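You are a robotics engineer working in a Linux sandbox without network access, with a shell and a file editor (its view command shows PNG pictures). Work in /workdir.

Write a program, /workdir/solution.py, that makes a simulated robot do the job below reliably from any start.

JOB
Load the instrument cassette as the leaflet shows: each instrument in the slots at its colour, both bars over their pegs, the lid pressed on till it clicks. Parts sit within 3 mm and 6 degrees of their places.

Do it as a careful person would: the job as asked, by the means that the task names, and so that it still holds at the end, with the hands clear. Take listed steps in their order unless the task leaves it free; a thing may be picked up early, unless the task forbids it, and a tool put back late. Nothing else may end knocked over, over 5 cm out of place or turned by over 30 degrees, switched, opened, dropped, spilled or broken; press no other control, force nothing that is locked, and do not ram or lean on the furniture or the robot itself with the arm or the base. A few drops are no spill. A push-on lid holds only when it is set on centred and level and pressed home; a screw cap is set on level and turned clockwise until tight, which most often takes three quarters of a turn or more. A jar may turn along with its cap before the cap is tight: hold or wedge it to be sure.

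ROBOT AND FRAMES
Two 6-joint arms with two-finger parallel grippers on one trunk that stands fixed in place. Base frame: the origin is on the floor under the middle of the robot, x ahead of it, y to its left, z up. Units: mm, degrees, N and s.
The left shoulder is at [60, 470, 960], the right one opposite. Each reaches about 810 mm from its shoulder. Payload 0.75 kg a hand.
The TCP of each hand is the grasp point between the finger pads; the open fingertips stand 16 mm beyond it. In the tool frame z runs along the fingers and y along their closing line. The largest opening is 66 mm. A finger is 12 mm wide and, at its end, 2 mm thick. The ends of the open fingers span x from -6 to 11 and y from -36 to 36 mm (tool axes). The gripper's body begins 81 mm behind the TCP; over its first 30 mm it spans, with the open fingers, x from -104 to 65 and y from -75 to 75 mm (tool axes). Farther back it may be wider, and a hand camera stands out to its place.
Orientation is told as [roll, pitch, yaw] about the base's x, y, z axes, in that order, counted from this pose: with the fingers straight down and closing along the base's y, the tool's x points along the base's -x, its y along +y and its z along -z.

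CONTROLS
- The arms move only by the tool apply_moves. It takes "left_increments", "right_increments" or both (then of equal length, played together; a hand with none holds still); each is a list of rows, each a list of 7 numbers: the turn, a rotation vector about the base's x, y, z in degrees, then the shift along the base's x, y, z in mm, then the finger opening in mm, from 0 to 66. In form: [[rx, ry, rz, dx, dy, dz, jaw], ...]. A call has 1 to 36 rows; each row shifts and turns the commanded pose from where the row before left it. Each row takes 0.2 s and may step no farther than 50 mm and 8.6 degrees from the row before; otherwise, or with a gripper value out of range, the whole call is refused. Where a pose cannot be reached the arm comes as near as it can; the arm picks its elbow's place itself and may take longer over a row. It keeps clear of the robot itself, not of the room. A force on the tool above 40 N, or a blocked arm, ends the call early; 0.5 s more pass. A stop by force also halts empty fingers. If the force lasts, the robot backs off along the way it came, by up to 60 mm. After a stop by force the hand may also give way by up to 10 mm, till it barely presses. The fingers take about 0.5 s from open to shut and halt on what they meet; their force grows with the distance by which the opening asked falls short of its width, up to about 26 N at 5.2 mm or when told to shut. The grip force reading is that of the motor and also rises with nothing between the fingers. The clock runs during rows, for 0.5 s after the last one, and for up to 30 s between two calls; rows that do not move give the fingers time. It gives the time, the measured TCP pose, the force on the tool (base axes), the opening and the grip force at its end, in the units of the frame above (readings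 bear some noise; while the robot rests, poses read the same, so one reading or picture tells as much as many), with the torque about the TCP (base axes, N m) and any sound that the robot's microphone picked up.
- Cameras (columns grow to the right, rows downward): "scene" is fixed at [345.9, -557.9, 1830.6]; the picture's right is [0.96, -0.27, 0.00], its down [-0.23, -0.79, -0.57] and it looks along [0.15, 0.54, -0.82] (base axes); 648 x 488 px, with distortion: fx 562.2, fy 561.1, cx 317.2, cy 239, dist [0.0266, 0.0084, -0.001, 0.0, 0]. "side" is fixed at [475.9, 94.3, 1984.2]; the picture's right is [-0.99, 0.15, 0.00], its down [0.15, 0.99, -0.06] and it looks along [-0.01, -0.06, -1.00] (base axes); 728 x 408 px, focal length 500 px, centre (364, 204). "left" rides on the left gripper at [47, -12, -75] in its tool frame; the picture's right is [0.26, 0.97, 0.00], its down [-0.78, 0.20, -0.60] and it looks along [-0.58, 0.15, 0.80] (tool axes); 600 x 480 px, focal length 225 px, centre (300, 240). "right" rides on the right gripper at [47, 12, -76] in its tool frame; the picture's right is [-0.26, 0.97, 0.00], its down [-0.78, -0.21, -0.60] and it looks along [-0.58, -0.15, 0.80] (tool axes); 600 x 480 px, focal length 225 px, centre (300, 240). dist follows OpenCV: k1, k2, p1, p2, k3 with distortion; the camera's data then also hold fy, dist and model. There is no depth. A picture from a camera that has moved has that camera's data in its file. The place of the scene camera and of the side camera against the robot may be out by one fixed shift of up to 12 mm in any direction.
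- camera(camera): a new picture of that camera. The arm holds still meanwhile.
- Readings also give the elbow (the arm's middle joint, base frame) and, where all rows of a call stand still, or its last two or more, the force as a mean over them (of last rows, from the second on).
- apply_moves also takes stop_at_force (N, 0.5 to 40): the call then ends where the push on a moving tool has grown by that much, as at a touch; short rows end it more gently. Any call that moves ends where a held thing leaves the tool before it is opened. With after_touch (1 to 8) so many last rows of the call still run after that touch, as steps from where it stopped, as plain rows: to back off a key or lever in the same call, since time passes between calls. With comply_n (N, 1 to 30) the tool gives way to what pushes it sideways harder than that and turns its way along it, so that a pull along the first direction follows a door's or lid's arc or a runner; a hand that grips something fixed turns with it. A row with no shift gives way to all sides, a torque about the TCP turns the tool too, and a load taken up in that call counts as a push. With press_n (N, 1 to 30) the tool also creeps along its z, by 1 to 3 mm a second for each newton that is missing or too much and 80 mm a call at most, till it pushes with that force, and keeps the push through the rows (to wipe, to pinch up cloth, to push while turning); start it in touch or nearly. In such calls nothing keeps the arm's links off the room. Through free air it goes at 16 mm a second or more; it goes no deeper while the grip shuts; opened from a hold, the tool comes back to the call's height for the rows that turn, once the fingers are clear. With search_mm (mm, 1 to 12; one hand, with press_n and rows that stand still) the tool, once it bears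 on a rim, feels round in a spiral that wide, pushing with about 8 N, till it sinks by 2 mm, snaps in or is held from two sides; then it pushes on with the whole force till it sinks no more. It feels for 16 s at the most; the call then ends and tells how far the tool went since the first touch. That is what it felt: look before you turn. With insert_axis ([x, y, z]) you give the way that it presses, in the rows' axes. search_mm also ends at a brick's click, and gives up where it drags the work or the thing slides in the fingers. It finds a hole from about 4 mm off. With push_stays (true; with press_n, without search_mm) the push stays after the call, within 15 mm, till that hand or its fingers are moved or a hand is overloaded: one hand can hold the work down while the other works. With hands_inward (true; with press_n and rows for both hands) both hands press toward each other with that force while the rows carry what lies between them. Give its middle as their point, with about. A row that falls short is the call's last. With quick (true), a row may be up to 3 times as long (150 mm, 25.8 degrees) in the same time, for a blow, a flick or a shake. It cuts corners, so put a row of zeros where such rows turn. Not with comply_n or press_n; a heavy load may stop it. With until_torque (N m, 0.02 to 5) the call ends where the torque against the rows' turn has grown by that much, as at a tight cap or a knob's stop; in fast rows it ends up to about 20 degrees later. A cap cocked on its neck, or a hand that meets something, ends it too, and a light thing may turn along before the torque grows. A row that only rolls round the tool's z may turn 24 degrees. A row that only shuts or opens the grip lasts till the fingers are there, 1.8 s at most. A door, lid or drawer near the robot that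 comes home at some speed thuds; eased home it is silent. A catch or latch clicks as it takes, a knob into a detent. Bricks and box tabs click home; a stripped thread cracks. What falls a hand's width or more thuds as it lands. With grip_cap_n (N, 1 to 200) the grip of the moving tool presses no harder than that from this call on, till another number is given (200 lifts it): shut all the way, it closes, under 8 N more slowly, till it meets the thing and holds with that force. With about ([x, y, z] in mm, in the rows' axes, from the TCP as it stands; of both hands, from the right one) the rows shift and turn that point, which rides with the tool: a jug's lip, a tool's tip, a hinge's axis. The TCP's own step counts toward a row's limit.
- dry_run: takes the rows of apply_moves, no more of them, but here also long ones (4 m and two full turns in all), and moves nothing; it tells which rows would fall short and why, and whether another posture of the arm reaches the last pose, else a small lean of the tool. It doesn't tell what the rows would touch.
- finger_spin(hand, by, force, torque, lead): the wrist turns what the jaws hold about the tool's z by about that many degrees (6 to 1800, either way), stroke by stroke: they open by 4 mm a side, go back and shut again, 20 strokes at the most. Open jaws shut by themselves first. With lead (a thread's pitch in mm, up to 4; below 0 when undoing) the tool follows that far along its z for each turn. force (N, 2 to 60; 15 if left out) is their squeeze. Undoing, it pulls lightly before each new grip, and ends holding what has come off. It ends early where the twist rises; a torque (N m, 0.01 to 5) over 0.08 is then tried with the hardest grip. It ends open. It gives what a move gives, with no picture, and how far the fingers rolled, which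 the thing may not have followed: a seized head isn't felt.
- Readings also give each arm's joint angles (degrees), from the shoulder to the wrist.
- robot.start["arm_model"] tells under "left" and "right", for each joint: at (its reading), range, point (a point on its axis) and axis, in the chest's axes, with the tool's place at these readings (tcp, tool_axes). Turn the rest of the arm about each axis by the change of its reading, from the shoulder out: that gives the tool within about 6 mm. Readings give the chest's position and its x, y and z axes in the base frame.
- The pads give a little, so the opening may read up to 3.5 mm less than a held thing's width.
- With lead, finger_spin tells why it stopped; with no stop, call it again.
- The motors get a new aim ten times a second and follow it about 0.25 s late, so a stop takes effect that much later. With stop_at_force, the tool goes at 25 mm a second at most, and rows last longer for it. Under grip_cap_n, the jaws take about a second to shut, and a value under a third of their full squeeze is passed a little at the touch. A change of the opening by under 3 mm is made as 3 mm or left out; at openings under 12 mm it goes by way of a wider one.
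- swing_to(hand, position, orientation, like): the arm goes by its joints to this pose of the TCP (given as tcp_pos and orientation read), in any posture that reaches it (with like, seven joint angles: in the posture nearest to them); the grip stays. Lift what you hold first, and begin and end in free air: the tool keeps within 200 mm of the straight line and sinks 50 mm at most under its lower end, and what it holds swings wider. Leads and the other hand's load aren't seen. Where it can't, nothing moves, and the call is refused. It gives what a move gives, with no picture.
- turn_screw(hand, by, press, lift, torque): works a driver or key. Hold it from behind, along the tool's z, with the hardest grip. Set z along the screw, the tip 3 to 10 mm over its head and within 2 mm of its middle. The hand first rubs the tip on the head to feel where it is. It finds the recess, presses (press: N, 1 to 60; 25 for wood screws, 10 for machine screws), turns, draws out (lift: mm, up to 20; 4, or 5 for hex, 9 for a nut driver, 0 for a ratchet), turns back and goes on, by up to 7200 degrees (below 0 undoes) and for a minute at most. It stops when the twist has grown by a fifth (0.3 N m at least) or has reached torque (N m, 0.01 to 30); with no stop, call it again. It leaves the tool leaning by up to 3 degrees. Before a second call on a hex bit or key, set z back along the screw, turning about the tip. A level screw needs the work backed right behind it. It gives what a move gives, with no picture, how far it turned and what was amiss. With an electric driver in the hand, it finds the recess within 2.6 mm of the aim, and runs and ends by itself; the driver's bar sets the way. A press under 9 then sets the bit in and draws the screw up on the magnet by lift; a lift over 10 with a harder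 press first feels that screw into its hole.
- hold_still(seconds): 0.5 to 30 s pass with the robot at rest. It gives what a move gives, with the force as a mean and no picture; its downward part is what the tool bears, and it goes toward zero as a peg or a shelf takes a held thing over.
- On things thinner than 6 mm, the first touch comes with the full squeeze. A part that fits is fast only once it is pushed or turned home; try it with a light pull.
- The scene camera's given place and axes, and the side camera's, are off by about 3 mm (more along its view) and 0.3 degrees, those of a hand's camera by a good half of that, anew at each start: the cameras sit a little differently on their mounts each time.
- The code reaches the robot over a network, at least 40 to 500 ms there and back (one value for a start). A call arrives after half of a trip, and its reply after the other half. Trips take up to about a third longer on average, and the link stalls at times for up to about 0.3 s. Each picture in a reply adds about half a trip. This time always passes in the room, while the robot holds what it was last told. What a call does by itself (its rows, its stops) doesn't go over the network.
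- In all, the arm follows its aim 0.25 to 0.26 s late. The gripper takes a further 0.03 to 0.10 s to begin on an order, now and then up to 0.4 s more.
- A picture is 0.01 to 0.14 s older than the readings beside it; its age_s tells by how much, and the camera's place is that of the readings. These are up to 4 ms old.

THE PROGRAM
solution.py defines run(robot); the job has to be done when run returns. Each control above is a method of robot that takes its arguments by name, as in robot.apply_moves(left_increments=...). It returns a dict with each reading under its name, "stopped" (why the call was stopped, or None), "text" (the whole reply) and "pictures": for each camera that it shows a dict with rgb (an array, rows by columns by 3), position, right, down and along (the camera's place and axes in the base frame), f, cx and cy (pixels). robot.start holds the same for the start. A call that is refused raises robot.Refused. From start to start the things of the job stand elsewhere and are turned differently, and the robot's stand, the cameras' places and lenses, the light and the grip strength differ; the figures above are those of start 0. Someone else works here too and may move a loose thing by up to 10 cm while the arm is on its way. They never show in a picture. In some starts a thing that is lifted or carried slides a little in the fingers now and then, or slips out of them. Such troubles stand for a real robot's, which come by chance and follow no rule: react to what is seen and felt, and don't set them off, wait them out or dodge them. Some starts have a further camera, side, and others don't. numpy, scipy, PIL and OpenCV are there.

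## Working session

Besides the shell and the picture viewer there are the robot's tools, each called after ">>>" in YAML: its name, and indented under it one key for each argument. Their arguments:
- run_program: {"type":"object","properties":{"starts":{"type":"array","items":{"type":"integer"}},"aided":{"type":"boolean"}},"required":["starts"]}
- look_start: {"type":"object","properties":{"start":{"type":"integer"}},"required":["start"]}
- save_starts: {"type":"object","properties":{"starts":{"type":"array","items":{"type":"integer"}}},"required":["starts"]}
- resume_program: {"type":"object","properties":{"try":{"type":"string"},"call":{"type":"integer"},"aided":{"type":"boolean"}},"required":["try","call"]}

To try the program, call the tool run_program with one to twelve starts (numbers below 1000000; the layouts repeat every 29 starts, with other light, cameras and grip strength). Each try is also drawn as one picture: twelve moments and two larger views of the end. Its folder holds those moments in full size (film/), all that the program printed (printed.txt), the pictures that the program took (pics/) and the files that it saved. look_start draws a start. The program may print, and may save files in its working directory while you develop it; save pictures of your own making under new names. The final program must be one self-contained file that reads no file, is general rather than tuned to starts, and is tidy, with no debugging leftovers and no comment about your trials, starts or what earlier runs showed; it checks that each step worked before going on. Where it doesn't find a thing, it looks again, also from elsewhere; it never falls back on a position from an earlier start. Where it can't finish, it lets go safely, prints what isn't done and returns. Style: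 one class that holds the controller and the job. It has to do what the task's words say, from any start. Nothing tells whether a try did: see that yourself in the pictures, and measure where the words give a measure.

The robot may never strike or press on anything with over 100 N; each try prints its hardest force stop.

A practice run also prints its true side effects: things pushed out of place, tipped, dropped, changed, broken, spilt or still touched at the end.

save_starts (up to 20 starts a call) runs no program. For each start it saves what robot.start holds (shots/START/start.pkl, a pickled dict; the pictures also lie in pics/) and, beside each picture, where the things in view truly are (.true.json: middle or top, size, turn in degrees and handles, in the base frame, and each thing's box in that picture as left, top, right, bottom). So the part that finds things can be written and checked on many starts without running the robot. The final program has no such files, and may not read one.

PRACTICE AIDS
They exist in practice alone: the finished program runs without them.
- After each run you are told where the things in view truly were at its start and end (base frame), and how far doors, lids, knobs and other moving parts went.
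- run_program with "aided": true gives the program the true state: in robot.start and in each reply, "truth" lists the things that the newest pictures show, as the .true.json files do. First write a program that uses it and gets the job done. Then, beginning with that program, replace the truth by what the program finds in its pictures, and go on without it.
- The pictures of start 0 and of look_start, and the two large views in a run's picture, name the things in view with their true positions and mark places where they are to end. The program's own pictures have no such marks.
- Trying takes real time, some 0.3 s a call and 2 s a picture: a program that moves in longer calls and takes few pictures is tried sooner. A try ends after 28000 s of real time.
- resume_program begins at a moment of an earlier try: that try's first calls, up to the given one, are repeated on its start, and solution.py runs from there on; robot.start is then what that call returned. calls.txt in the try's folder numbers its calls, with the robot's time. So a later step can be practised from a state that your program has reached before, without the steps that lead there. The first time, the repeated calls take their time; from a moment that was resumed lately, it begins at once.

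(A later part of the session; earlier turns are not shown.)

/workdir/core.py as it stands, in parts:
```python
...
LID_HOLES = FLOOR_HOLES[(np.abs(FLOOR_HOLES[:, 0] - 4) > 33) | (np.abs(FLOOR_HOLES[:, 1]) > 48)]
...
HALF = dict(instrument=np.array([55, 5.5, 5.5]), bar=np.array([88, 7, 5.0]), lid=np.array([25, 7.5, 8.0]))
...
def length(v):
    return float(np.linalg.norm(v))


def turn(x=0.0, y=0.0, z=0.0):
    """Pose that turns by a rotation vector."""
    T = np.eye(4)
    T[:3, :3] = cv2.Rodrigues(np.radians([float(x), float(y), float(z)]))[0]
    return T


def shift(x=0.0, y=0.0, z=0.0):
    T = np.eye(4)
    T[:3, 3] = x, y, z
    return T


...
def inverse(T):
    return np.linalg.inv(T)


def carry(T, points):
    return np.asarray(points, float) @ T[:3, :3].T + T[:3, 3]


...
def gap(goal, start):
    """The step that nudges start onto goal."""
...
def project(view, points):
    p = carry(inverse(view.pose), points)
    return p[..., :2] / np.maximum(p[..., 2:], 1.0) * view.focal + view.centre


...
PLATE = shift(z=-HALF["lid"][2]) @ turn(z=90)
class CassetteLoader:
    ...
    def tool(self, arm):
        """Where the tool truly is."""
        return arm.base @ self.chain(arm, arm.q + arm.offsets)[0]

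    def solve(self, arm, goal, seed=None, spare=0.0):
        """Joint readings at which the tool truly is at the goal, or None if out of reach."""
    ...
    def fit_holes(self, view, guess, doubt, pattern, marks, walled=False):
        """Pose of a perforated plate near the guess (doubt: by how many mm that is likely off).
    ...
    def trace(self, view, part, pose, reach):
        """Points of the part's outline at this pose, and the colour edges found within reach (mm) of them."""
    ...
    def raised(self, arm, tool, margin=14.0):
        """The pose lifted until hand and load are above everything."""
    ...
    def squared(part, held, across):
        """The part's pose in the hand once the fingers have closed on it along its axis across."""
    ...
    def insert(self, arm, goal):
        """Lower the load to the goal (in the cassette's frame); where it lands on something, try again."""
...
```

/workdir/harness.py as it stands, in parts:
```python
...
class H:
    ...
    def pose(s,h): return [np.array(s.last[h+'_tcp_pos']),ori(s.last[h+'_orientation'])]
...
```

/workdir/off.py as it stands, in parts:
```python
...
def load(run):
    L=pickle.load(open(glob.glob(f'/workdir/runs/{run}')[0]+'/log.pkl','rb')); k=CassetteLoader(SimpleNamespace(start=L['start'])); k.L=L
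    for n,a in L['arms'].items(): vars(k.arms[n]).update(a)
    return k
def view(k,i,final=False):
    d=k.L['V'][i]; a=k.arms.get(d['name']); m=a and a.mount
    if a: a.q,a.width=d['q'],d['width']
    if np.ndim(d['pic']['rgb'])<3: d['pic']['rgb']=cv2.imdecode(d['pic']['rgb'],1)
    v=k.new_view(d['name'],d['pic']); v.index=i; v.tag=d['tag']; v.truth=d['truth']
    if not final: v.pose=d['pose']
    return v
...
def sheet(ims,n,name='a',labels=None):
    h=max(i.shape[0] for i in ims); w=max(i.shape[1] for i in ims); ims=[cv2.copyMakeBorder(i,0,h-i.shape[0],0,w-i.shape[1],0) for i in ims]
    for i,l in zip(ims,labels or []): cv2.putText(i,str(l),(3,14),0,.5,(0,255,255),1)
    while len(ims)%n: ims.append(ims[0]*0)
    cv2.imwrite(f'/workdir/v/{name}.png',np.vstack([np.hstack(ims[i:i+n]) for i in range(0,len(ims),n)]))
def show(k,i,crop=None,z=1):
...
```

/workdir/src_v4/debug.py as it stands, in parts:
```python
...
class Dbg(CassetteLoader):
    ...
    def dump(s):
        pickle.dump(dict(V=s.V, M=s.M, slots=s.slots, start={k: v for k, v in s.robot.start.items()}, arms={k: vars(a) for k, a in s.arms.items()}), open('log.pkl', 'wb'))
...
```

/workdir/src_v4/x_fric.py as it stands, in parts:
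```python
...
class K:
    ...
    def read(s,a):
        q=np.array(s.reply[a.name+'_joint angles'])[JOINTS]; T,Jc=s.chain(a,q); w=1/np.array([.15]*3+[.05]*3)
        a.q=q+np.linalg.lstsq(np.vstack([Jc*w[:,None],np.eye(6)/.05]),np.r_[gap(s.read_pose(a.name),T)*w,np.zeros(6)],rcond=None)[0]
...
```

>>> run_program:
  starts: [290,319,264,293,273,286,268,284,285,278,279,271]

```text
start 290: the program ran to its end; ended at 744 s after 373 calls; force stops 0; side effects: none; picture: runs/038_start290/film.png
truly, at the start (base frame, mm): blue mirror middle [486.0, 236.0, 925.0], turned -86.0 degrees; red explorer middle [465.0, 327.0, 925.0], turned -86.0 degrees; green scaler middle [475.0, 173.0, 925.0], turned -86.0 degrees; yellow excavator middle [467.0, 297.0, 925.0], turned -86.0 degrees; purple plugger middle [473.0, 204.0, 925.0], turned -86.0 degrees; orange burnisher middle [469.0, 266.0, 925.0], turned -86.0 degrees; retaining bar middle [616.0, 249.0, 921.0], turned -86.0 degrees; retaining bar middle [629.0, 49.0, 921.0], turned -86.0 degrees; cassette lid middle [471.0, -205.0, 920.0], turned -83.0 degrees; instrument cassette middle [484.0, 46.0, 927.0], turned -86.0 degrees; instrument board middle [524.0, 37.0, 914.0], turned -86.0 degrees
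truly, at the end (base frame, mm): blue mirror middle [495.0, 110.0, 926.0], turned -87.0 degrees; red explorer middle [481.0, 84.0, 926.0], turned -86.0 degrees; green scaler middle [483.0, 60.0, 926.0], turned -86.0 degrees; yellow excavator middle [484.0, 35.0, 926.0], turned -86.0 degrees; purple plugger middle [484.0, 10.0, 926.0], turned -86.0 degrees; orange burnisher middle [486.0, -16.0, 926.0], turned -86.0 degrees; retaining bar middle [517.0, 49.0, 936.0], turned -86.0 degrees; retaining bar middle [449.0, 44.0, 936.0], turned -86.0 degrees; cassette lid middle [483.0, 47.0, 953.0], turned -86.0 degrees; rumpled scrub top middle [709.0, 532.0, 944.0], its own corners (two of the hem, then the upper outer ends) [[724.0, 439.0, 903.0], [690.0, 541.0, 902.0], [843.0, 460.0, 912.0], [654.0, 459.0, 901.0]], the middle of its top edge [734.0, 645.0, 905.0], 12% lying open
ok sec 0.5 -1.1 c238 p6
ok lid 0.4 -0.2 c288 p10
The cassette is loaded and closed.

start 319: the program ran to its end; ended at 822 s after 400 calls; force stops 0; side effects: none; picture: runs/038_start319/film.png
truly, at the start (base frame, mm): blue mirror middle [486.0, 236.0, 925.0], turned -86.0 degrees; red explorer middle [465.0, 327.0, 925.0], turned -86.0 degrees; green scaler middle [475.0, 173.0, 925.0], turned -86.0 degrees; yellow excavator middle [467.0, 297.0, 925.0], turned -86.0 degrees; purple plugger middle [473.0, 204.0, 925.0], turned -86.0 degrees; orange burnisher middle [469.0, 266.0, 925.0], turned -86.0 degrees; retaining bar middle [616.0, 249.0, 921.0], turned -86.0 degrees; retaining bar middle [629.0, 49.0, 921.0], turned -86.0 degrees; cassette lid middle [471.0, -205.0, 920.0], turned -83.0 degrees; instrument cassette middle [484.0, 46.0, 927.0],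 turned -86.0 degrees; instrument board middle [524.0, 37.0, 914.0], turned -86.0 degrees
truly, at the end (base frame, mm): blue mirror middle [494.0, 110.0, 926.0], turned -86.0 degrees; red explorer middle [481.0, 84.0, 926.0], turned -87.0 degrees; green scaler middle [484.0, 59.0, 926.0], turned -86.0 degrees; yellow excavator middle [484.0, 34.0, 926.0], turned -86.0 degrees; purple plugger middle [486.0, 9.0, 926.0], turned -86.0 degrees; orange burnisher middle [487.0, -16.0, 926.0], turned -86.0 degrees; retaining bar middle [517.0, 49.0, 936.0], turned -86.0 degrees; retaining bar middle [449.0, 44.0, 936.0], turned -86.0 degrees; cassette lid middle [484.0, 46.0, 953.0], turned -86.0 degrees; rumpled scrub top middle [709.0, 532.0, 944.0], its own corners (two of the hem, then the upper outer ends) [[724.0, 439.0, 903.0], [690.0, 541.0, 902.0], [843.0, 460.0, 912.0], [654.0, 459.0, 901.0]], the middle of its top edge [734.0, 645.0, 905.0], 12% lying open
   !! 252 stopped in row 6 (left hand): the held thing left the tool; the commanded pose is now the measured one | ['stopped in row 6 (left hand): the held thing left the tool; the commanded pose is now the measured one']
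second bar: the left arm was stopped: stopped in row 6 (left hand): the held thing left the tool; the commanded pose is now the measured one
ok sec 0.3 -1.4 c239 p9
ok lid 0.2 -0.1 c321 p10
The cassette is loaded and closed.

start 264: the program ran to its end; ended at 751 s after 397 calls; force stops 0; side effects: none; picture: runs/038_start264/film.png
truly, at the start (base frame, mm): blue mirror middle [510.0, 249.0, 925.0], turned -96.0 degrees; red explorer middle [505.0, 343.0, 925.0], turned -96.0 degrees; green scaler middle [489.0, 189.0, 925.0], turned -96.0 degrees; yellow excavator middle [502.0, 312.0, 925.0], turned -96.0 degrees; purple plugger middle [492.0, 220.0, 925.0], turned -96.0 degrees; orange burnisher middle [499.0, 281.0, 925.0], turned -96.0 degrees; retaining bar middle [640.0, 240.0, 921.0], turned -96.0 degrees; retaining bar middle [620.0, 41.0, 921.0], turned -96.0 degrees; cassette lid middle [475.0, -159.0, 922.0], turned -96.0 degrees; instrument cassette middle [477.0, 63.0, 927.0], turned -96.0 degrees; instrument board middle [515.0, 47.0, 914.0], turned -96.0 degrees
truly, at the end (base frame, mm): blue mirror middle [499.0, 124.0, 926.0], turned -96.0 degrees; red explorer middle [481.0, 100.0, 926.0], turned -96.0 degrees; green scaler middle [477.0, 75.0, 926.0], turned -96.0 degrees; yellow excavator middle [475.0, 50.0, 926.0], turned -96.0 degrees; purple plugger middle [473.0, 25.0, 926.0], turned -96.0 degrees; orange burnisher middle [470.0, 0.0, 926.0], turned -96.0 degrees; retaining bar middle [511.0, 59.0, 936.0], turned -96.0 degrees; retaining bar middle [443.0, 67.0, 936.0], turned -96.0 degrees; cassette lid middle [477.0, 63.0, 953.0], turned -96.0 degrees; folded scrub top middle [718.0, -454.0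, 929.0], turned -94.0 degrees; folded scrub top middle [724.0, -450.0, 909.0], turned -97.0 degrees; instrument cassette middle [477.0, 63.0, 927.0], turned -96.0 degrees
ok sec 0.4 -0.9 c250 p15
The cassette is loaded and closed.

start 293: the program ran to its end; ended at 735 s after 380 calls; force stops 0; side effects: none; picture: runs/038_start293/film.png
truly, at the start (base frame, mm): blue mirror middle [510.0, 249.0, 925.0], turned -96.0 degrees; red explorer middle [505.0, 343.0, 925.0], turned -96.0 degrees; green scaler middle [489.0, 189.0, 925.0], turned -96.0 degrees; yellow excavator middle [502.0, 312.0, 925.0], turned -96.0 degrees; purple plugger middle [492.0, 220.0, 925.0], turned -96.0 degrees; orange burnisher middle [499.0, 281.0, 925.0], turned -96.0 degrees; retaining bar middle [640.0, 240.0, 921.0], turned -96.0 degrees; retaining bar middle [620.0, 41.0, 921.0], turned -96.0 degrees; cassette lid middle [475.0, -159.0, 922.0], turned -96.0 degrees; instrument cassette middle [477.0, 63.0, 927.0], turned -96.0 degrees; instrument board middle [515.0, 47.0, 914.0], turned -96.0 degrees
truly, at the end (base frame, mm): blue mirror middle [498.0, 123.0, 926.0], turned -96.0 degrees; red explorer middle [481.0, 101.0, 926.0], turned -96.0 degrees; green scaler middle [477.0, 76.0, 926.0], turned -96.0 degrees; yellow excavator middle [475.0, 50.0, 926.0], turned -96.0 degrees; purple plugger middle [472.0, 26.0, 926.0], turned -96.0 degrees; orange burnisher middle [470.0, 1.0, 926.0], turned -96.0 degrees; retaining bar middle [510.0, 59.0, 936.0], turned -96.0 degrees; retaining bar middle [442.0, 67.0, 936.0], turned -96.0 degrees; cassette lid middle [476.0, 63.0, 953.0], turned -96.0 degrees; folded scrub top middle [718.0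, -454.0, 929.0], turned -94.0 degrees; folded scrub top middle [724.0, -450.0, 909.0], turned -97.0 degrees; instrument cassette middle [476.0, 63.0, 927.0], turned -96.0 degrees
ok fir 0.5 -0.6 c206 p6
ok sec 0.3 -0.6 c262 p10
The cassette is loaded and closed.

start 273: the program ran to its end; ended at 998 s after 467 calls; force stops 0; side effects: none; picture: runs/038_start273/film.png
truly, at the start (base frame, mm): blue mirror middle [466.0, 233.0, 925.0], turned -93.0 degrees; red explorer middle [457.0, 327.0, 925.0], turned -93.0 degrees; green scaler middle [448.0, 172.0, 925.0], turned -93.0 degrees; yellow excavator middle [455.0, 296.0, 925.0], turned -93.0 degrees; purple plugger middle [449.0, 203.0, 925.0], turned -93.0 degrees; orange burnisher middle [453.0, 265.0, 925.0], turned -93.0 degrees; retaining bar middle [596.0, 230.0, 921.0], turned -93.0 degrees; retaining bar middle [585.0, 30.0, 921.0], turned -93.0 degrees; cassette lid middle [447.0, -176.0, 922.0], turned -93.0 degrees; instrument cassette middle [440.0, 45.0, 927.0], turned -93.0 degrees; instrument board middle [479.0, 31.0, 914.0], turned -93.0 degrees
truly, at the end (base frame, mm): blue mirror middle [459.0, 107.0, 926.0], turned -94.0 degrees; red explorer middle [441.0, 83.0, 926.0], turned -93.0 degrees; green scaler middle [441.0, 58.0, 926.0], turned -93.0 degrees; yellow excavator middle [438.0, 33.0, 926.0], turned -93.0 degrees; purple plugger middle [437.0, 8.0, 926.0], turned -93.0 degrees; orange burnisher middle [436.0, -17.0, 926.0], turned -93.0 degrees; retaining bar middle [474.0, 44.0, 936.0], turned -93.0 degrees; retaining bar middle [406.0, 48.0, 936.0], turned -93.0 degrees; cassette lid middle [440.0, 45.0, 953.0], turned -93.0 degrees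; folded scrub top middle [703.0, -461.0, 929.0], turned -92.0 degrees; rumpled scrub top middle [725.0, 499.0, 944.0], its own corners (two of the hem, then the upper outer ends) [[727.0, 405.0, 903.0], [706.0, 511.0, 902.0], [849.0, 412.0, 912.0], [661.0, 434.0, 901.0]], the middle of its top edge [763.0, 608.0, 905.0], 12% lying open; folded scrub top middle [708.0, -457.0, 909.0], turned -95.0 degrees; instrument cassette middle [440.0, 45.0, 927.0], turned -93.0 degrees
   !! 207 stopped in row 7 (left hand): the held thing left the tool; the commanded pose is now the measured one | ['stopped in row 7 (left hand): the held thing left the tool; the commanded pose is now the measured one']
first bar: the left arm was stopped: stopped in row 7 (left hand): the held thing left the tool; the commanded pose is now the measured one
   !! 227 stopped in row 7 (left hand): the held thing left the tool; the commanded pose is now the measured one | ['stopped in row 7 (left hand): the held thing left the tool; the commanded pose is now the measured one']
first bar: the left arm was stopped: stopped in row 7 (left hand): the held thing left the tool; the commanded pose is now the measured one
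ok fir 0.4 -0.6 c192 p11
   !! 281 stopped in row 6 (left hand): the held thing left the tool; the commanded pose is now the measured one | ['stopped in row 6 (left hand): the held thing left the tool; the commanded pose is now the measured one']
second bar: the left arm was stopped: stopped in row 6 (left hand): the held thing left the tool; the commanded pose is now the measured one
second bar: a pose is out of the left arm's reach
ok sec 0.3 -0.7 c265 p22
The cassette is loaded and closed.

start 286: the program ran to its end; ended at 672 s after 328 calls; force stops 0; side effects: none; picture: runs/038_start286/film.png
truly, at the start (base frame, mm): blue mirror middle [477.0, 230.0, 925.0], turned -94.0 degrees; red explorer middle [469.0, 323.0, 925.0], turned -94.0 degrees; green scaler middle [459.0, 169.0, 925.0], turned -94.0 degrees; yellow excavator middle [467.0, 292.0, 925.0], turned -94.0 degrees; purple plugger middle [461.0, 200.0, 925.0], turned -94.0 degrees; orange burnisher middle [465.0, 261.0, 925.0], turned -94.0 degrees; retaining bar middle [608.0, 225.0, 921.0], turned -94.0 degrees; retaining bar middle [595.0, 26.0, 921.0], turned -94.0 degrees; cassette lid middle [423.0, -196.0, 922.0], turned -94.0 degrees; instrument cassette middle [451.0, 42.0, 927.0], turned -94.0 degrees; instrument board middle [490.0, 28.0, 914.0], turned -94.0 degrees
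truly, at the end (base frame, mm): blue mirror middle [469.0, 104.0, 926.0], turned -94.0 degrees; red explorer middle [453.0, 80.0, 926.0], turned -94.0 degrees; green scaler middle [451.0, 55.0, 926.0], turned -94.0 degrees; yellow excavator middle [448.0, 30.0, 926.0], turned -94.0 degrees; purple plugger middle [448.0, 5.0, 926.0], turned -94.0 degrees; orange burnisher middle [446.0, -20.0, 926.0], turned -94.0 degrees; retaining bar middle [484.0, 40.0, 936.0], turned -94.0 degrees; retaining bar middle [417.0, 45.0, 936.0], turned -94.0 degrees; cassette lid middle [450.0, 42.0, 953.0], turned -93.0 degrees; folded scrub top middle [710.0, -466.0, 929.0], turned -92.0 degrees; folded scrub top middle [716.0, -462.0, 909.0], turned -95.0 degrees; instrument cassette middle [450.0, 42.0, 927.0], turned -94.0 degrees; rumpled scrub top middle [738.0, 494.0, 944.0], its own corners (two of the hem, then the upper outer ends) [[740.0, 400.0, 903.0], [719.0, 506.0, 902.0], [861.0, 406.0, 912.0], [674.0, 429.0, 901.0]], the middle of its top edge [777.0, 603.0, 905.0], 12% lying open
   !! 282 stopped in row 7 (right hand): the held thing left the tool; the commanded pose is now the measured one | ['stopped in row 7 (right hand): the held thing left the tool; the commanded pose is now the measured one']
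lid: the right arm was stopped: stopped in row 7 (right hand): the held thing left the tool; the commanded pose is now the measured one
ok lid 0.1 0.2 c269 p8
The cassette is loaded and closed.

start 268: the program ran to its end; ended at 686 s after 353 calls; force stops 0; side effects: none; picture: runs/038_start268/film.png
truly, at the start (base frame, mm): blue mirror middle [469.0, 217.0, 925.0], turned -86.0 degrees; red explorer middle [447.0, 308.0, 925.0], turned -86.0 degrees; green scaler middle [458.0, 154.0, 925.0], turned -86.0 degrees; yellow excavator middle [449.0, 278.0, 925.0], turned -86.0 degrees; purple plugger middle [456.0, 185.0, 925.0], turned -86.0 degrees; orange burnisher middle [452.0, 247.0, 925.0], turned -86.0 degrees; retaining bar middle [598.0, 231.0, 921.0], turned -86.0 degrees; retaining bar middle [613.0, 31.0, 921.0], turned -86.0 degrees; cassette lid middle [504.0, -191.0, 922.0], turned -86.0 degrees; instrument cassette middle [468.0, 28.0, 927.0], turned -86.0 degrees; instrument board middle [509.0, 19.0, 914.0], turned -86.0 degrees
truly, at the end (base frame, mm): blue mirror middle [478.0, 90.0, 926.0], turned -86.0 degrees; red explorer middle [465.0, 65.0, 926.0], turned -86.0 degrees; green scaler middle [468.0, 40.0, 926.0], turned -86.0 degrees; yellow excavator middle [469.0, 15.0, 926.0], turned -85.0 degrees; purple plugger middle [472.0, -10.0, 926.0], turned -86.0 degrees; orange burnisher middle [473.0, -35.0, 926.0], turned -86.0 degrees; retaining bar middle [502.0, 29.0, 936.0], turned -85.0 degrees; retaining bar middle [434.0, 24.0, 936.0], turned -86.0 degrees; cassette lid middle [468.0, 27.0, 953.0], turned -86.0 degrees; rumpled scrub top middle [690.0, 515.0, 944.0], its own corners (two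 of the hem, then the upper outer ends) [[705.0, 422.0, 903.0], [670.0, 524.0, 902.0], [824.0, 445.0, 912.0], [635.0, 442.0, 901.0]], the middle of its top edge [714.0, 628.0, 905.0], 12% lying open
ok fir 0.4 -0.8 c209 p7
The cassette is loaded and closed.

start 284: the program ran to its end; ended at 777 s after 380 calls; force stops 0; side effects: none; picture: runs/038_start284/film.png
truly, at the start (base frame, mm): blue mirror middle [560.0, 302.0, 925.0], turned -89.0 degrees; red explorer middle [544.0, 395.0, 925.0], turned -89.0 degrees; green scaler middle [546.0, 240.0, 925.0], turned -89.0 degrees; yellow excavator middle [545.0, 364.0, 925.0], turned -89.0 degrees; purple plugger middle [546.0, 271.0, 925.0], turned -89.0 degrees; orange burnisher middle [545.0, 333.0, 925.0], turned -89.0 degrees; retaining bar middle [690.0, 308.0, 921.0], turned -89.0 degrees; retaining bar middle [692.0, 108.0, 921.0], turned -89.0 degrees; cassette lid middle [525.0, -142.0, 920.0], turned 177.0 degrees; instrument cassette middle [547.0, 114.0, 927.0], turned -89.0 degrees; instrument board middle [587.0, 102.0, 914.0], turned -89.0 degrees
truly, at the end (base frame, mm): blue mirror middle [561.0, 177.0, 926.0], turned -89.0 degrees; red explorer middle [546.0, 152.0, 926.0], turned -89.0 degrees; green scaler middle [546.0, 127.0, 926.0], turned -89.0 degrees; yellow excavator middle [546.0, 102.0, 926.0], turned -90.0 degrees; purple plugger middle [547.0, 76.0, 926.0], turned -89.0 degrees; orange burnisher middle [547.0, 52.0, 926.0], turned -89.0 degrees; retaining bar middle [581.0, 114.0, 936.0], turned -89.0 degrees; retaining bar middle [513.0, 114.0, 936.0], turned -89.0 degrees; cassette lid middle [547.0, 114.0, 953.0], turned -89.0 degrees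; instrument cassette middle [547.0, 114.0, 927.0], turned -89.0 degrees
ok sec 0.4 -1.2 c217 p10
ok lid 0.4 -0.3 c285 p10
The cassette is loaded and closed.

start 285: the program ran to its end; ended at 550 s after 292 calls; force stops 0; side effects: none; picture: runs/038_start285/film.png
truly, at the start (base frame, mm): blue mirror middle [525.0, 211.0, 925.0], turned -95.0 degrees; red explorer middle [518.0, 305.0, 925.0], turned -95.0 degrees; green scaler middle [506.0, 151.0, 925.0], turned -95.0 degrees; yellow excavator middle [516.0, 274.0, 925.0], turned -95.0 degrees; purple plugger middle [508.0, 182.0, 925.0], turned -95.0 degrees; orange burnisher middle [513.0, 243.0, 925.0], turned -95.0 degrees; retaining bar middle [656.0, 205.0, 921.0], turned -95.0 degrees; retaining bar middle [639.0, 6.0, 921.0], turned -95.0 degrees; cassette lid middle [497.0, -197.0, 922.0], turned -95.0 degrees; instrument cassette middle [495.0, 24.0, 927.0], turned -95.0 degrees; instrument board middle [534.0, 9.0, 914.0], turned -95.0 degrees
truly, at the end (base frame, mm): blue mirror middle [515.0, 87.0, 926.0], turned -95.0 degrees; red explorer middle [499.0, 62.0, 926.0], turned -95.0 degrees; green scaler middle [496.0, 38.0, 926.0], turned -94.0 degrees; yellow excavator middle [494.0, 13.0, 926.0], turned -95.0 degrees; purple plugger middle [492.0, -13.0, 926.0], turned -94.0 degrees; orange burnisher middle [491.0, -37.0, 926.0], turned -94.0 degrees; retaining bar middle [529.0, 22.0, 936.0], turned -95.0 degrees; retaining bar middle [462.0, 28.0, 936.0], turned -95.0 degrees; cassette lid middle [496.0, 25.0, 953.0], turned -95.0 degrees
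The cassette is loaded and closed.

start 278: the program ran to its end; ended at 786 s after 393 calls; force stops 0; side effects: none; picture: runs/038_start278/film.png
truly, at the start (base frame, mm): blue mirror middle [524.0, 248.0, 925.0], turned -96.0 degrees; red explorer middle [519.0, 342.0, 925.0], turned -96.0 degrees; green scaler middle [503.0, 188.0, 925.0], turned -96.0 degrees; yellow excavator middle [516.0, 311.0, 925.0], turned -96.0 degrees; purple plugger middle [506.0, 218.0, 925.0], turned -96.0 degrees; orange burnisher middle [513.0, 280.0, 925.0], turned -96.0 degrees; retaining bar middle [654.0, 238.0, 921.0], turned -96.0 degrees; retaining bar middle [633.0, 39.0, 921.0], turned -96.0 degrees; cassette lid middle [487.0, -160.0, 922.0], turned -96.0 degrees; instrument cassette middle [490.0, 62.0, 927.0], turned -96.0 degrees; instrument board middle [528.0, 45.0, 914.0], turned -96.0 degrees
truly, at the end (base frame, mm): blue mirror middle [511.0, 121.0, 926.0], turned -96.0 degrees; red explorer middle [493.0, 98.0, 926.0], turned -96.0 degrees; green scaler middle [490.0, 74.0, 926.0], turned -96.0 degrees; yellow excavator middle [488.0, 49.0, 926.0], turned -96.0 degrees; purple plugger middle [486.0, 24.0, 926.0], turned -96.0 degrees; orange burnisher middle [483.0, -1.0, 926.0], turned -96.0 degrees; retaining bar middle [523.0, 57.0, 936.0], turned -96.0 degrees; retaining bar middle [455.0, 64.0, 936.0], turned -96.0 degrees; cassette lid middle [489.0, 61.0, 953.0], turned 84.0 degrees; folded scrub top middle [728.0, -457.0, 929.0], turned -95.0 degrees; folded scrub top middle [734.0, -453.0, 909.0], turned -97.0 degrees; instrument cassette middle [489.0, 61.0, 927.0], turned -96.0 degrees
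ok sec 0.6 -0.2 c236 p11
lid: a pose is out of the right arm's reach
ok lid 0.3 0.3 c319 p9
The cassette is loaded and closed.

start 279: the program ran to its end; ended at 734 s after 366 calls; force stops 0; side effects: none; picture: runs/038_start279/film.png
truly, at the start (base frame, mm): blue mirror middle [446.0, 294.0, 925.0], turned -80.0 degrees; red explorer middle [415.0, 383.0, 925.0], turned -80.0 degrees; green scaler middle [442.0, 231.0, 925.0], turned -80.0 degrees; yellow excavator middle [421.0, 353.0, 925.0], turned -80.0 degrees; purple plugger middle [436.0, 261.0, 925.0], turned -80.0 degrees; orange burnisher middle [426.0, 322.0, 925.0], turned -80.0 degrees; retaining bar middle [573.0, 321.0, 921.0], turned -80.0 degrees; retaining bar middle [607.0, 124.0, 921.0], turned -80.0 degrees; cassette lid middle [479.0, -153.0, 920.0], turned 98.0 degrees; instrument cassette middle [463.0, 106.0, 927.0], turned -80.0 degrees; instrument board middle [505.0, 101.0, 914.0], turned -80.0 degrees; rumpled scrub top middle [637.0, 613.0, 944.0], its own corners (two of the hem, then the upper outer ends) [[661.0, 521.0, 903.0], [617.0, 620.0, 902.0], [778.0, 555.0, 912.0], [590.0, 534.0, 901.0]], the middle of its top edge [650.0, 727.0, 905.0], 12% lying open
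truly, at the end (base frame, mm): blue mirror middle [467.0, 171.0, 926.0], turned -80.0 degrees; red explorer middle [458.0, 143.0, 926.0], turned -80.0 degrees; green scaler middle [460.0, 119.0, 926.0], turned -80.0 degrees; yellow excavator middle [463.0, 94.0, 926.0], turned -81.0 degrees; purple plugger middle [470.0, 69.0, 926.0], turned -80.0 degrees; orange burnisher middle [472.0, 44.0, 926.0], turned -80.0 degrees; retaining bar middle [496.0, 112.0, 936.0], turned -81.0 degrees; retaining bar middle [429.0, 101.0, 936.0], turned -81.0 degrees; cassette lid middle [463.0, 107.0, 953.0], turned 99.0 degrees; rumpled scrub top middle [637.0, 613.0, 944.0], its own corners (two of the hem, then the upper outer ends) [[661.0, 521.0, 903.0], [617.0, 620.0, 902.0], [778.0, 555.0, 912.0], [590.0, 534.0, 901.0]], the middle of its top edge [650.0, 727.0, 905.0], 12% lying open; instrument cassette middle [463.0, 107.0, 927.0], turned -80.0 degrees; instrument board middle [505.0, 101.0, 914.0], turned -80.0 degrees
ok lid 0.4 -0.1 c284 p10
The cassette is loaded and closed.

start 271: the program ran to its end; ended at 797 s after 357 calls; force stops 0; side effects: none; picture: runs/038_start271/film.png
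truly, at the start (base frame, mm): blue mirror middle [497.0, 228.0, 925.0], turned -93.0 degrees; red explorer middle [488.0, 321.0, 925.0], turned -93.0 degrees; green scaler middle [479.0, 167.0, 925.0], turned -93.0 degrees; yellow excavator middle [486.0, 290.0, 925.0], turned -93.0 degrees; purple plugger middle [481.0, 198.0, 925.0], turned -93.0 degrees; orange burnisher middle [485.0, 259.0, 925.0], turned -93.0 degrees; retaining bar middle [628.0, 224.0, 921.0], turned -93.0 degrees; retaining bar middle [616.0, 24.0, 921.0], turned -93.0 degrees; cassette lid middle [478.0, -182.0, 922.0], turned -93.0 degrees; instrument cassette middle [471.0, 40.0, 927.0], turned -93.0 degrees; instrument board middle [511.0, 26.0, 914.0], turned -93.0 degrees
truly, at the end (base frame, mm): blue mirror middle [489.0, 102.0, 926.0], turned -93.0 degrees; red explorer middle [474.0, 78.0, 926.0], turned -94.0 degrees; green scaler middle [471.0, 52.0, 926.0], turned -94.0 degrees; yellow excavator middle [470.0, 28.0, 926.0], turned -94.0 degrees; purple plugger middle [469.0, 3.0, 926.0], turned -94.0 degrees; orange burnisher middle [468.0, -22.0, 926.0], turned -93.0 degrees; retaining bar middle [505.0, 38.0, 936.0], turned -93.0 degrees; retaining bar middle [438.0, 42.0, 936.0], turned -93.0 degrees; cassette lid middle [471.0, 40.0, 953.0], turned -94.0 degrees; folded scrub top middle [733.0, -467.0, 929.0], turned -92.0 degrees; folded scrub top middle [738.0, -463.0, 909.0], turned -95.0 degrees
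ok fir 0.3 0.1 c207 p7
ok sec 0.7 -0.2 c265 p6
The cassette is loaded and closed.
```

```bash
cd /workdir && sed -n '/PLAN second bar/,/PLAN lid/p' runs/038_start273/log.txt | grep -v "floor\|settle" | cut -c1-150; echo; sed -n '/PLAN lid/,$p' runs/038_start278/log.txt | grep -v "floor\|settle\|push" | cut -c1-150
```

```text
265 PLAN second bar left z [ 0.7   0.1  -0.71] y [ 0.14 -0.99 -0.  ] off -25.0 jaw 27.2 goal [-34.    0.   23.5   0.    0.  -90. ] 0.3
270    spot v55 second bar [145.2  -7.1   7.5  -0.   -0.  -90. ] ((336, 336, 340, 0.33, 1), array([-0.08,  0.17]))
272    spot v56 second bar [145.1  -7.1   7.4  -0.    0.  -90. ] ((333, 331, 340, 0.27, 1), array([-0.14, -0.01]))
276    lower -3.7 2 [-2.   0.7 -3.6 -1.8  0.7 -3.9] F [-5.9, 3.5, -0.3]
278    lower 0.6 0 [-2.  -0.1  0.8 -1.7 -0.1  0.5] F [0.5, -0.2, -2.5]
279    jaw 0 12.9 33.1
281    !! 281 stopped in row 6 (left hand): the held thing left the tool; the commanded pose is now the measured one | ['stopped in row 6 (left hand):
283    jaw 7.0 6.0 0.0
291    spot v57 second bar [158.  -15.5  -1.    0.   -0.  -93.7] ((251, 231, 272, -1.81, 0), array([2.27, 0.74]))
291 PLAN second bar left z [ 0.68  0.19 -0.71] y [ 0.28 -0.96 -0.  ] off -38.0 jaw 28.4 goal [-34.    0.   23.5   0.    0.  -90. ] 3.3
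296    spot v58 second bar [153.6 -36.1 -11.3   0.    0.  -93.8] ((289, 283, 340, -1.11, 1), array([ 0.1 , -1.88]))
296 PLAN second bar right z [-0.58  0.08 -0.81] y [ 0.14  0.99 -0.  ] off 66.0 jaw 27.2 goal [-34.    0.   23.5   0.    0.  -90. ] 4.7
299   CASSETTE MOVED [-0.5 -0.7  0.   0.   0.  -0. ]
299    spot v59 second bar False None
306   CASSETTE MOVED [-0.7  0.7  0.   0.   0.   0. ]
306    spot v60 second bar [154.8  -8.1  11.3   0.    0.  -93.8] ((275, 267, 340, -1.41, 1), array([ 1.41, -0.8 ]))
306 PLAN second bar left z [ 0.63  0.26 -0.74] y [ 0.14 -0.96 -0.22] off -25.0 jaw 29.2 goal [-34.    0.   23.5   0.    0.  -90. ] 0.4
311    spot v61 second bar [155.5  -8.6   9.9  90.   -0.  -93.8] ((274, 263, 340, -1.94, 1), array([ 6.18, -1.04]))
311 PLAN second bar left z [ 0.63 -0.74 -0.26] y [ 0.14 -0.22  0.96] off -25.0 jaw 25.2 goal [-42.4  42.4  39.5  38.    0.   45. ] 5.8
314    spot v62 second bar [155.5  -8.4   9.8  90.   -0.  -93.7] ((274, 259, 340, -1.93, 1), array([ 6.15, -0.75]))
316    spot v63 second bar [155.7  -8.4   9.9  90.   -0.  -93.8] ((176, 146, 340, -0.24, 1), array([ 7.05, -1.51]))
320    lower -1.6 1 [-0.8 -0.4 -1.6 -0.8 -0.4 -1.6] F [-3.4, 1.7, -0.2]
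320    lower -1.6 0 [-0.8 -0.4 -1.6 -0.8 -0.4 -1.6] F [-3.4, 1.7, -0.2]
321    jaw 0 8.8 33.1
327    lower -0.4 1 [ 1.5  0.  -0.4] F [-5.6, 2.5, -0.6]
328    jaw 15.8 15.8 0.0
336    spot v64 second bar [112.   14.7  -1.    0.    0.  -93.7] ((251, 208, 285, -1.29, 0), array([ 1.97, -2.31]))
336 PLAN second bar left z [ 0.66  0.   -0.75] y [-0. -1. -0.] off -78.0 jaw 26.0 goal [ 42.4  42.4  37.5   0.    0.  -45. ] 37.5
341    spot v65 second bar [111.   14.6  -1.    0.    0.  -93.5] ((292, 290, 306, 0.21, 0), array([ 0.52, -1.11]))
343    spot v66 second bar [111.   15.2  -1.    0.    0.  -93.5] ((232, 218, 232, 0.19, 0), array([ 0.77, -1.44]))
347    lower -0.5 1 [-0.5 -0.  -0.3 -0.2 -0.  -0.7] F [-4.2, 2.0, 0.4]
347    lower -0.5 0 [-0.5 -0.  -0.3 -0.2 -0.  -0.7] F [-4.2, 2.0, 0.4]
348    jaw 0 13.3 33.1
352    hand v67 True change [-0.11  0.39  0.   -0.    0.    0.61] at [ 44.2  41.1  57.7  -0.3   0.8 -44.5] w 13.3 ((139, 128, 164, -0.36, 0), array([-
355    hand v68 True change [-0.08 -0.07  0.   -0.    0.   -0.04] at [ 42.2  42.6  55.5   0.4   1.6 -44.7] w 13.3 ((139, 131, 165, -0.4, 0), array([-0
359    lower -1.4 1 [ 0.8  0.3 -0.7  0.6  0.  -2. ] F [-1.6, 0.9, 3.4]
360    jaw 20.3 20.6 0.5
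367    spot v69 second bar [ 43.3  42.8  38.1   0.   -0.  -44.9] ((241, 235, 277, 0.03, 0), array([0.96, 0.68]))
367 PLAN second bar left z [ 0.59  0.   -0.81] y [-0. -1. -0.] off 20.0 jaw 26.0 goal [-34.    0.   23.5   0.    0.  -90. ] 0.1
372    spot v70 second bar [ 43.2  42.7  37.4  -0.    0.  -44.9] ((311, 301, 340, 0.1, 1), array([-0.48,  0.04]))
374    spot v71 second bar [ 43.2  42.5  37.4  -0.    0.  -44.9] ((311, 304, 340, -0.02, 1), array([-1.01, -0.13]))
376    lower -3.0 1 [-0.9  0.3 -3.1 -0.8  0.4 -2.8] F [-2.9, 1.9, 0.1]
376    lower -3.0 0 [-0.9  0.3 -3.1 -0.8  0.4 -2.8] F [-2.9, 1.9, 0.1]
377    jaw 0 12.8 33.3
381    hand v72 True change [ 1.45 -0.33  0.68  0.    0.11 -0.49] at [-32.2  -1.4  55.9   0.3   0.1 -90.4] w 12.8 ((294, 269, 301, 0.04, 1), array([ 1
384    hand v73 True change [-0.51  0.06  0.06  0.   -0.45  0.07] at [-34.    1.2  37.4   1.2   1.3 -89.5] w 12.8 ((296, 278, 301, 0.1, 1), array([-0.
397    lower 4.4 2 [ 0.9 -0.7  6.4  0.6 -0.8  2.4] F [-4.4, 7.9, 8.8]
399    hand v74 True change [-0.03  0.07  0.58  0.    1.54 -0.24] at [-30.9  -0.8  39.5   1.6  -0.3 -90. ] w 12.8 ((289, 284, 301, 0.11, 1), array([-0
403    lower 5.3 3 [ 1.3 -1.3  4.   1.2 -1.3  6.6] F [-6.8, 11.1, 13.0]
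405    hand v75 True change [-0.01 -0.03 -0.44 -0.   -0.8  -0.05] at [-33.4  -2.1  36.    1.1   1.6 -90.4] w 12.8 ((299, 280, 302, 0.03, 1), array([-0
418    lower -0.0 1 [-0.3  0.4  1.2  0.2  0.4 -1.3] F [-1.9, -0.4, 1.0]
419    jaw 19.8 19.8 0.1
426   CASSETTE MOVED [-0.2 -0.3  0.   0.   0.   0. ]
426    spot v76 second bar [-33.9   0.3  22.8   0.    0.  -90.1] ((340, 276, 340, -0.02, 1), array([ 0.77, -0.29]))
426 ok sec 0.3 -0.7 c265 p22
428    spot v77 first bar [ 33.8   0.4  22.7   0.    0.  -90. ] ((340, 296, 340, -0.08, 1), array([ 0.37, -0.11]))
428    spot v77 second bar [-33.7   0.4  23.1   0.    0.  -90.1] ((312, 271, 321, -0.23, 1), array([ 2.2 , -0.86]))
428 PLAN lid right z [-0.5   0.   -0.87] y [ 0.  1. -0.] off 0.0 jaw 27.0 goal [  0.   0.  44.   0.   0. -90.] 0.0

319 PLAN lid right z [-0.71  0.   -0.71] y [ 0.  1. -0.] off 0.0 jaw 27.0 goal [  0.   0.  44.   0.   0. -90.] 0.1
325    spot v62 lid [  20.  -221.    12.7   -0.    -0.1  -90.1] (22, 131, 148, 10, 10)
327    spot v63 lid [  19.9 -220.8   12.5   -0.    -0.1  -90.1] (28, 135, 148, 10, 10)
330    lower -1.9 1 [-0.6 -1.4 -1.8 -0.7 -1.4 -2. ] F [-0.6, -0.3, 0.8]
331    lower -1.9 0 [-0.5 -1.3 -1.8 -0.6 -1.3 -2. ] F [-1.0, 1.4, 0.8]
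332    jaw 0 15.6 29.3
336    hand v64 True change [ -1.36  -1.93 -12.49   0.2   -1.16 179.95] at [-4.4  2.  54.8 -0.6  0.2 90.1] w 15.6 (33, 135, 150, 9, 9)
344    lower 3.6 2 [ 1.1 -1.9  3.6] F [-6.4, -8.3, 4.2]
345    jaw 22.4 22.4 0.1
351    spot v65 lid [ -28.3 -265.2   10.1   -1.9    2.1   90. ] (42, 225, 234, 10, 10)
351 PLAN lid right z [ 0.71  0.   -0.71] y [-0. -1. -0.] off 0.0 jaw 27.0 goal [ 0.  0. 44.  0.  0. 90.] 0.1
353    spot v66 lid [ -28.3 -265.3   10.1   -2.     2.1   89.8] (22, 126, 147, 10, 10)
355    spot v67 lid [ -28.4 -265.2   10.2   -2.1    2.1   89.9] (23, 136, 152, 10, 10)
360    lower -2.8 3 [-1.9  0.1 -2.6 -2.1  0.1 -3. ] F [-1.5, -1.8, 0.6]
362    lower -2.5 0 [ 0.3  1.  -2.3  0.2  1.  -2.7] F [0.2, -0.5, 3.1]
363    jaw 0 15.6 29.1
367    hand v68 True change [-0.33  0.43 -0.05  0.79 -0.39  0.11] at [-2.3 -1.5 64.6  1.4  0.2 90.7] w 15.6 (35, 135, 147, 10, 10)
370    hand v69 True change [ 0.   -0.    0.01 -0.03  0.01  0.  ] at [-0.3 -0.  56.7 -0.9  0.8 89.9] w 15.6 (35, 135, 146, 10, 10)
375    lower 1.1 3 [ 1.1 -0.3  1.3 -0.5 -0.3  0.8] F [1.7, -0.7, 1.8]
381    text ['heard: snap']
384    jaw 22.6 22.6 0.0
388    spot v70 lid [ 0.2 -0.2 44.3  0.1  0.  89.8] (21, 208, 233, 10, 10)
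388 ok lid 0.3 0.3 c319 p9
390    jaw 66 65.6 0.0
```

View /workdir/runs/038_start278/film.png

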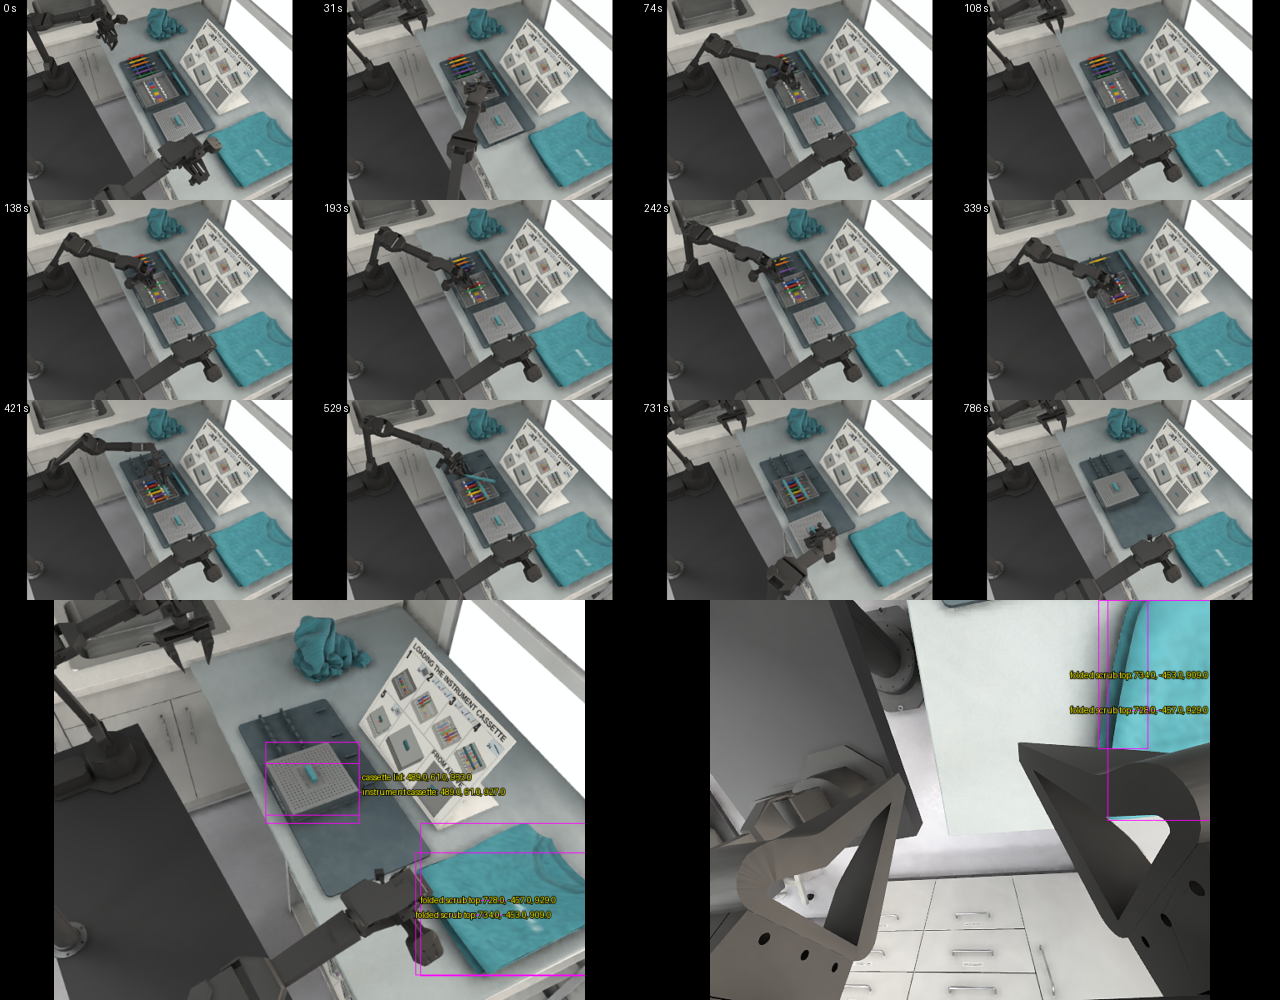

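```bash
cd /workdir && cat > u32.py <<'EOF'
from off import *
k=load('038_start278'); i=64; d=k.L['V'][i]; v=view(k,i); T=v.pose@inverse(d['mount']); h=d['held']
marks = {"teal": np.array([(x, y, 2 * HALF["lid"][2]) for x in (-4, 4) for y in (-20, -10, 0, 10, 20)])}
for rise in (0,-4,-8,-12):
    for ang in (0,180):
        k.last_holes=None; f=k.fit_holes(v,T@h@shift(z=rise)@turn(z=ang)@PLATE,3,LID_HOLES,marks)
        print(rise,ang,k.last_holes,f and (round(f[0],1),gap(inverse(T@h)@f[1]@inverse(PLATE),np.eye(4))))
sheet([show(k,64),show(k,68)],2)
k=load('038_start273'); a=k.left; d=k.L['V'][63]; p=k.parts[7]
for q in k.parts: q.pose=d['parts'][q.name]
p.pose=d['fits'][0][1]; k.cassette=d['cassette']
for m in k.L['M']:
    if 318<=m[0]<328: print(m[0],m[8])
a.q=[m for m in k.L['M'] if m[0]<321][-1][8]; a.load=p; a.jaw=0; a.held=k.squared(p,inverse(k.tool(a))@p.pose,2)
goal=turn(z=135)@shift(60,0,37.5)@turn(z=-90)@shift(z=2)@turn(x=38)
t=k.cassette@goal@inverse(a.held); print(a.limits.T)
for z in (0,20,40,60): print(z,k.solve(a,shift(z=z)@t))
r=k.raised(a,t); print(r[:3,3]-t[:3,3],k.solve(a,r))
EOF
python3 u32.py
```

```text
0 0 (21, 137, 149, 7, 7) (np.float64(137.0), array([  1.15,  -0.43, -12.47,   0.74,   0.13,  -0.04]))
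0 180 (31, 134, 150, 9, 9) (np.float64(138.4), array([ -1.36,  -1.93, -12.49,   0.2 ,  -1.16, 179.95]))
-4 0 (25, 137, 149, 7, 7) (np.float64(139.0), array([  1.14,  -0.43, -12.47,   0.74,   0.13,  -0.04]))
-4 180 (33, 134, 150, 9, 9) (np.float64(139.1), array([ -1.36,  -1.92, -12.49,   0.2 ,  -1.16, 179.96]))
-8 0 (32, 138, 149, 7, 7) (np.float64(141.8), array([  1.15,  -0.43, -12.48,   0.74,   0.13,  -0.04]))
-8 180 (33, 135, 150, 9, 9) (np.float64(140.7), array([ -1.35,  -1.92, -12.49,   0.21,  -1.16, 179.96]))
-12 0 (37, 138, 149, 7, 7) (np.float64(142.6), array([  1.14,  -0.43, -12.48,   0.74,   0.13,  -0.04]))
-12 180 (32, 135, 150, 9, 9) (np.float64(140.0), array([ -1.36,  -1.92, -12.49,   0.21,  -1.16, 179.96]))
318 [ 30.09  48.1   46.48  33.4   54.1  102.69]
319 [ 30.05  49.47  47.1   33.9   53.7  102.2 ]
321 [ 30.06  49.25  45.17  33.06  56.21 103.96]
322 [ 30.06  48.79  38.39  31.06  61.7  107.99]
324 [ 27.01  49.97  37.4   36.4   78.32 106.52]
325 [ 27.    52.86  36.39  36.81  76.09 105.81]
326 [ 26.99  53.86  37.39  36.88  75.09 105.22]
[[-175. -104.    2. -175. -105. -175.]
 [ 175.   70.  178.  175.  126.  175.]]
0 [ 72.74  21.69 101.99 -76.45  57.79  -1.69]
20 [ 72.74  19.69 100.74 -74.67  58.7   -5.28]
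40 [ 72.74  17.88  99.24 -72.93  59.72  -8.87]
60 [ 72.74  16.26  97.49 -71.27  60.85 -12.45]
[ 0.    0.   32.42] [ 72.74  18.54  99.84 -73.58  59.32  -7.51]
```

View /workdir/v/a.png

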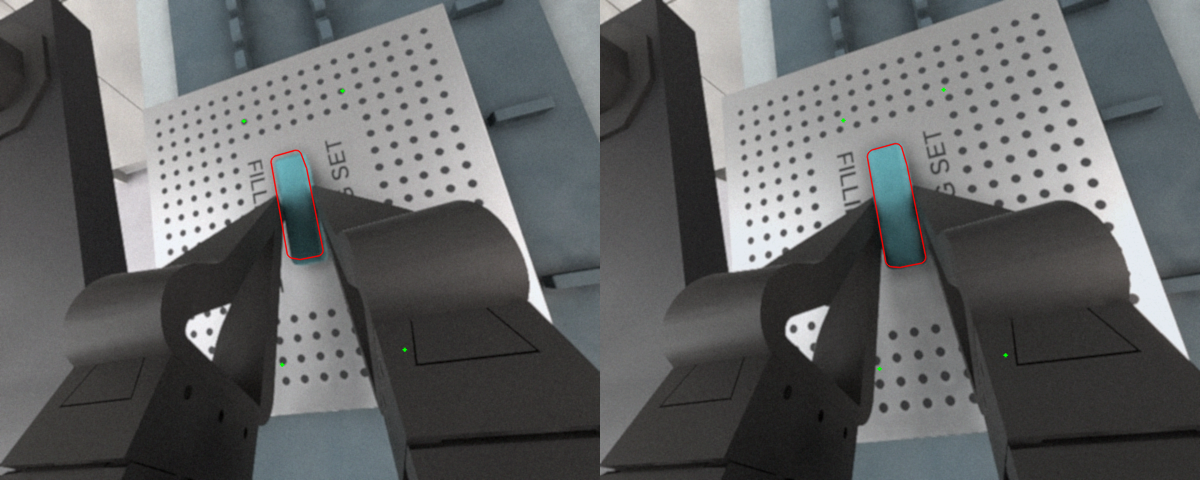

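```bash
cd /workdir && cat > u33.py <<'EOF'
from off import *
marks = {"teal": np.array([(x, y, 2 * HALF["lid"][2]) for x in (-4, 4) for y in (-20, -10, 0, 10, 20)])}
out=[]
for r in sorted(glob.glob('runs/03[358]_*'))[int(sys.argv[1])::2]:
    k=load(r[5:]); p=k.parts[8]
    for i,d in enumerate(k.L['V']):
        for n,T in d['fits']:
            if n!='lid' or T is None: continue
            v=view(k,i); row=[]
            for ang in (0,180):
                f=k.fit_holes(v,T@turn(z=ang)@PLATE,6,LID_HOLES,marks)
                if not f: row+=[np.nan]*3; continue
                P=f[1]@inverse(PLATE); pts_,e,nn,vis=k.trace(v,p,P,4)
                dist=np.sum((e-project(v,carry(P,pts_)))*nn,1); s=length((v.pose-P)[:3,3])/v.focal[0]
                row+=[f[0],np.mean(np.abs(dist-np.median(dist)))*s if len(dist) else 9,len(dist)]
            out.append((r[5:],i,d['load']=='lid',length((v.pose-T)[:3,3]),*row))
pickle.dump(out,open('/tmp/lid%s.pkl'%sys.argv[1],'wb'))
EOF
python3 u33.py 0 & python3 u33.py 1; wait
python3 - <<'EOF'
import pickle,numpy as np
np.set_printoptions(linewidth=200,precision=2,suppress=True)
O=sum((pickle.load(open('/tmp/lid%d.pkl'%i,'rb')) for i in (0,1)),[])
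A=np.array([o[2:] for o in O],float); ds=A[:,2]-A[:,5]; dm=A[:,6]-A[:,3]
for name,m in [('held',A[:,0]==1),('near',(A[:,0]==0)&(A[:,1]<170)),('mid',(A[:,0]==0)&(A[:,1]>=170)&(A[:,1]<240)),('far',A[:,1]>=240)]:
    m=m&np.isfinite(ds); q=[0,2,10,50,90]
    print(name,m.sum(),'score margin',np.percentile(ds[m],q),'outline own',np.percentile(A[m,3],[10,50,90]),'outline margin',np.percentile(dm[m],q))
for o,a,b in zip(O,ds,dm):
    if (a<0.5 or b<0.15) and o[3]<240: print(o[:3],np.array(o[3:]))
EOF
python3 - <<'EOF'
import sys; sys.path.insert(0,'/workdir')
exec(open('/workdir/u32.py').read().split('sheet(')[0].split('\n')[0]); src=open('/workdir/u32.py').read(); exec(src[src.index("k=load('038_start273')"):].replace('print','(lambda *a:0)'))
q=[m for m in k.L['M'] if m[0]==322][0][8]; print('seeded',k.solve(a,r,q)); print(k.L['V'][63]['fits'][0][1].round(2))
EOF
```

```text
held 93 score margin [-1.56  4.45  6.49  7.99  9.97] outline own [0.29 0.4  0.7 ] outline margin [-1.41  0.66  0.97  1.46  1.64]
near 100 score margin [1.93 2.43 3.97 4.96 6.53] outline own [0.2  0.33 0.45] outline margin [0.41 0.72 1.27 1.64 1.71]
mid 46 score margin [15.53 15.55 15.56 15.58 15.59] outline own [0.23 0.36 0.51] outline margin [0.61 0.7  1.35 1.79 1.92]
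far 40 score margin [14.03 15.16 15.48 15.52 15.81] outline own [0.22 0.51 0.96] outline margin [0.25 0.29 0.77 1.59 1.83]
('038_start278', 64, True) [112.45 141.     1.79 176.   142.56   0.38 174.  ]
seeded None
[[ -0.07   0.    -1.   154.94]
 [ -1.    -0.     0.07  -7.62]
 [ -0.     1.     0.     9.87]
 [  0.     0.     0.     1.  ]]
```

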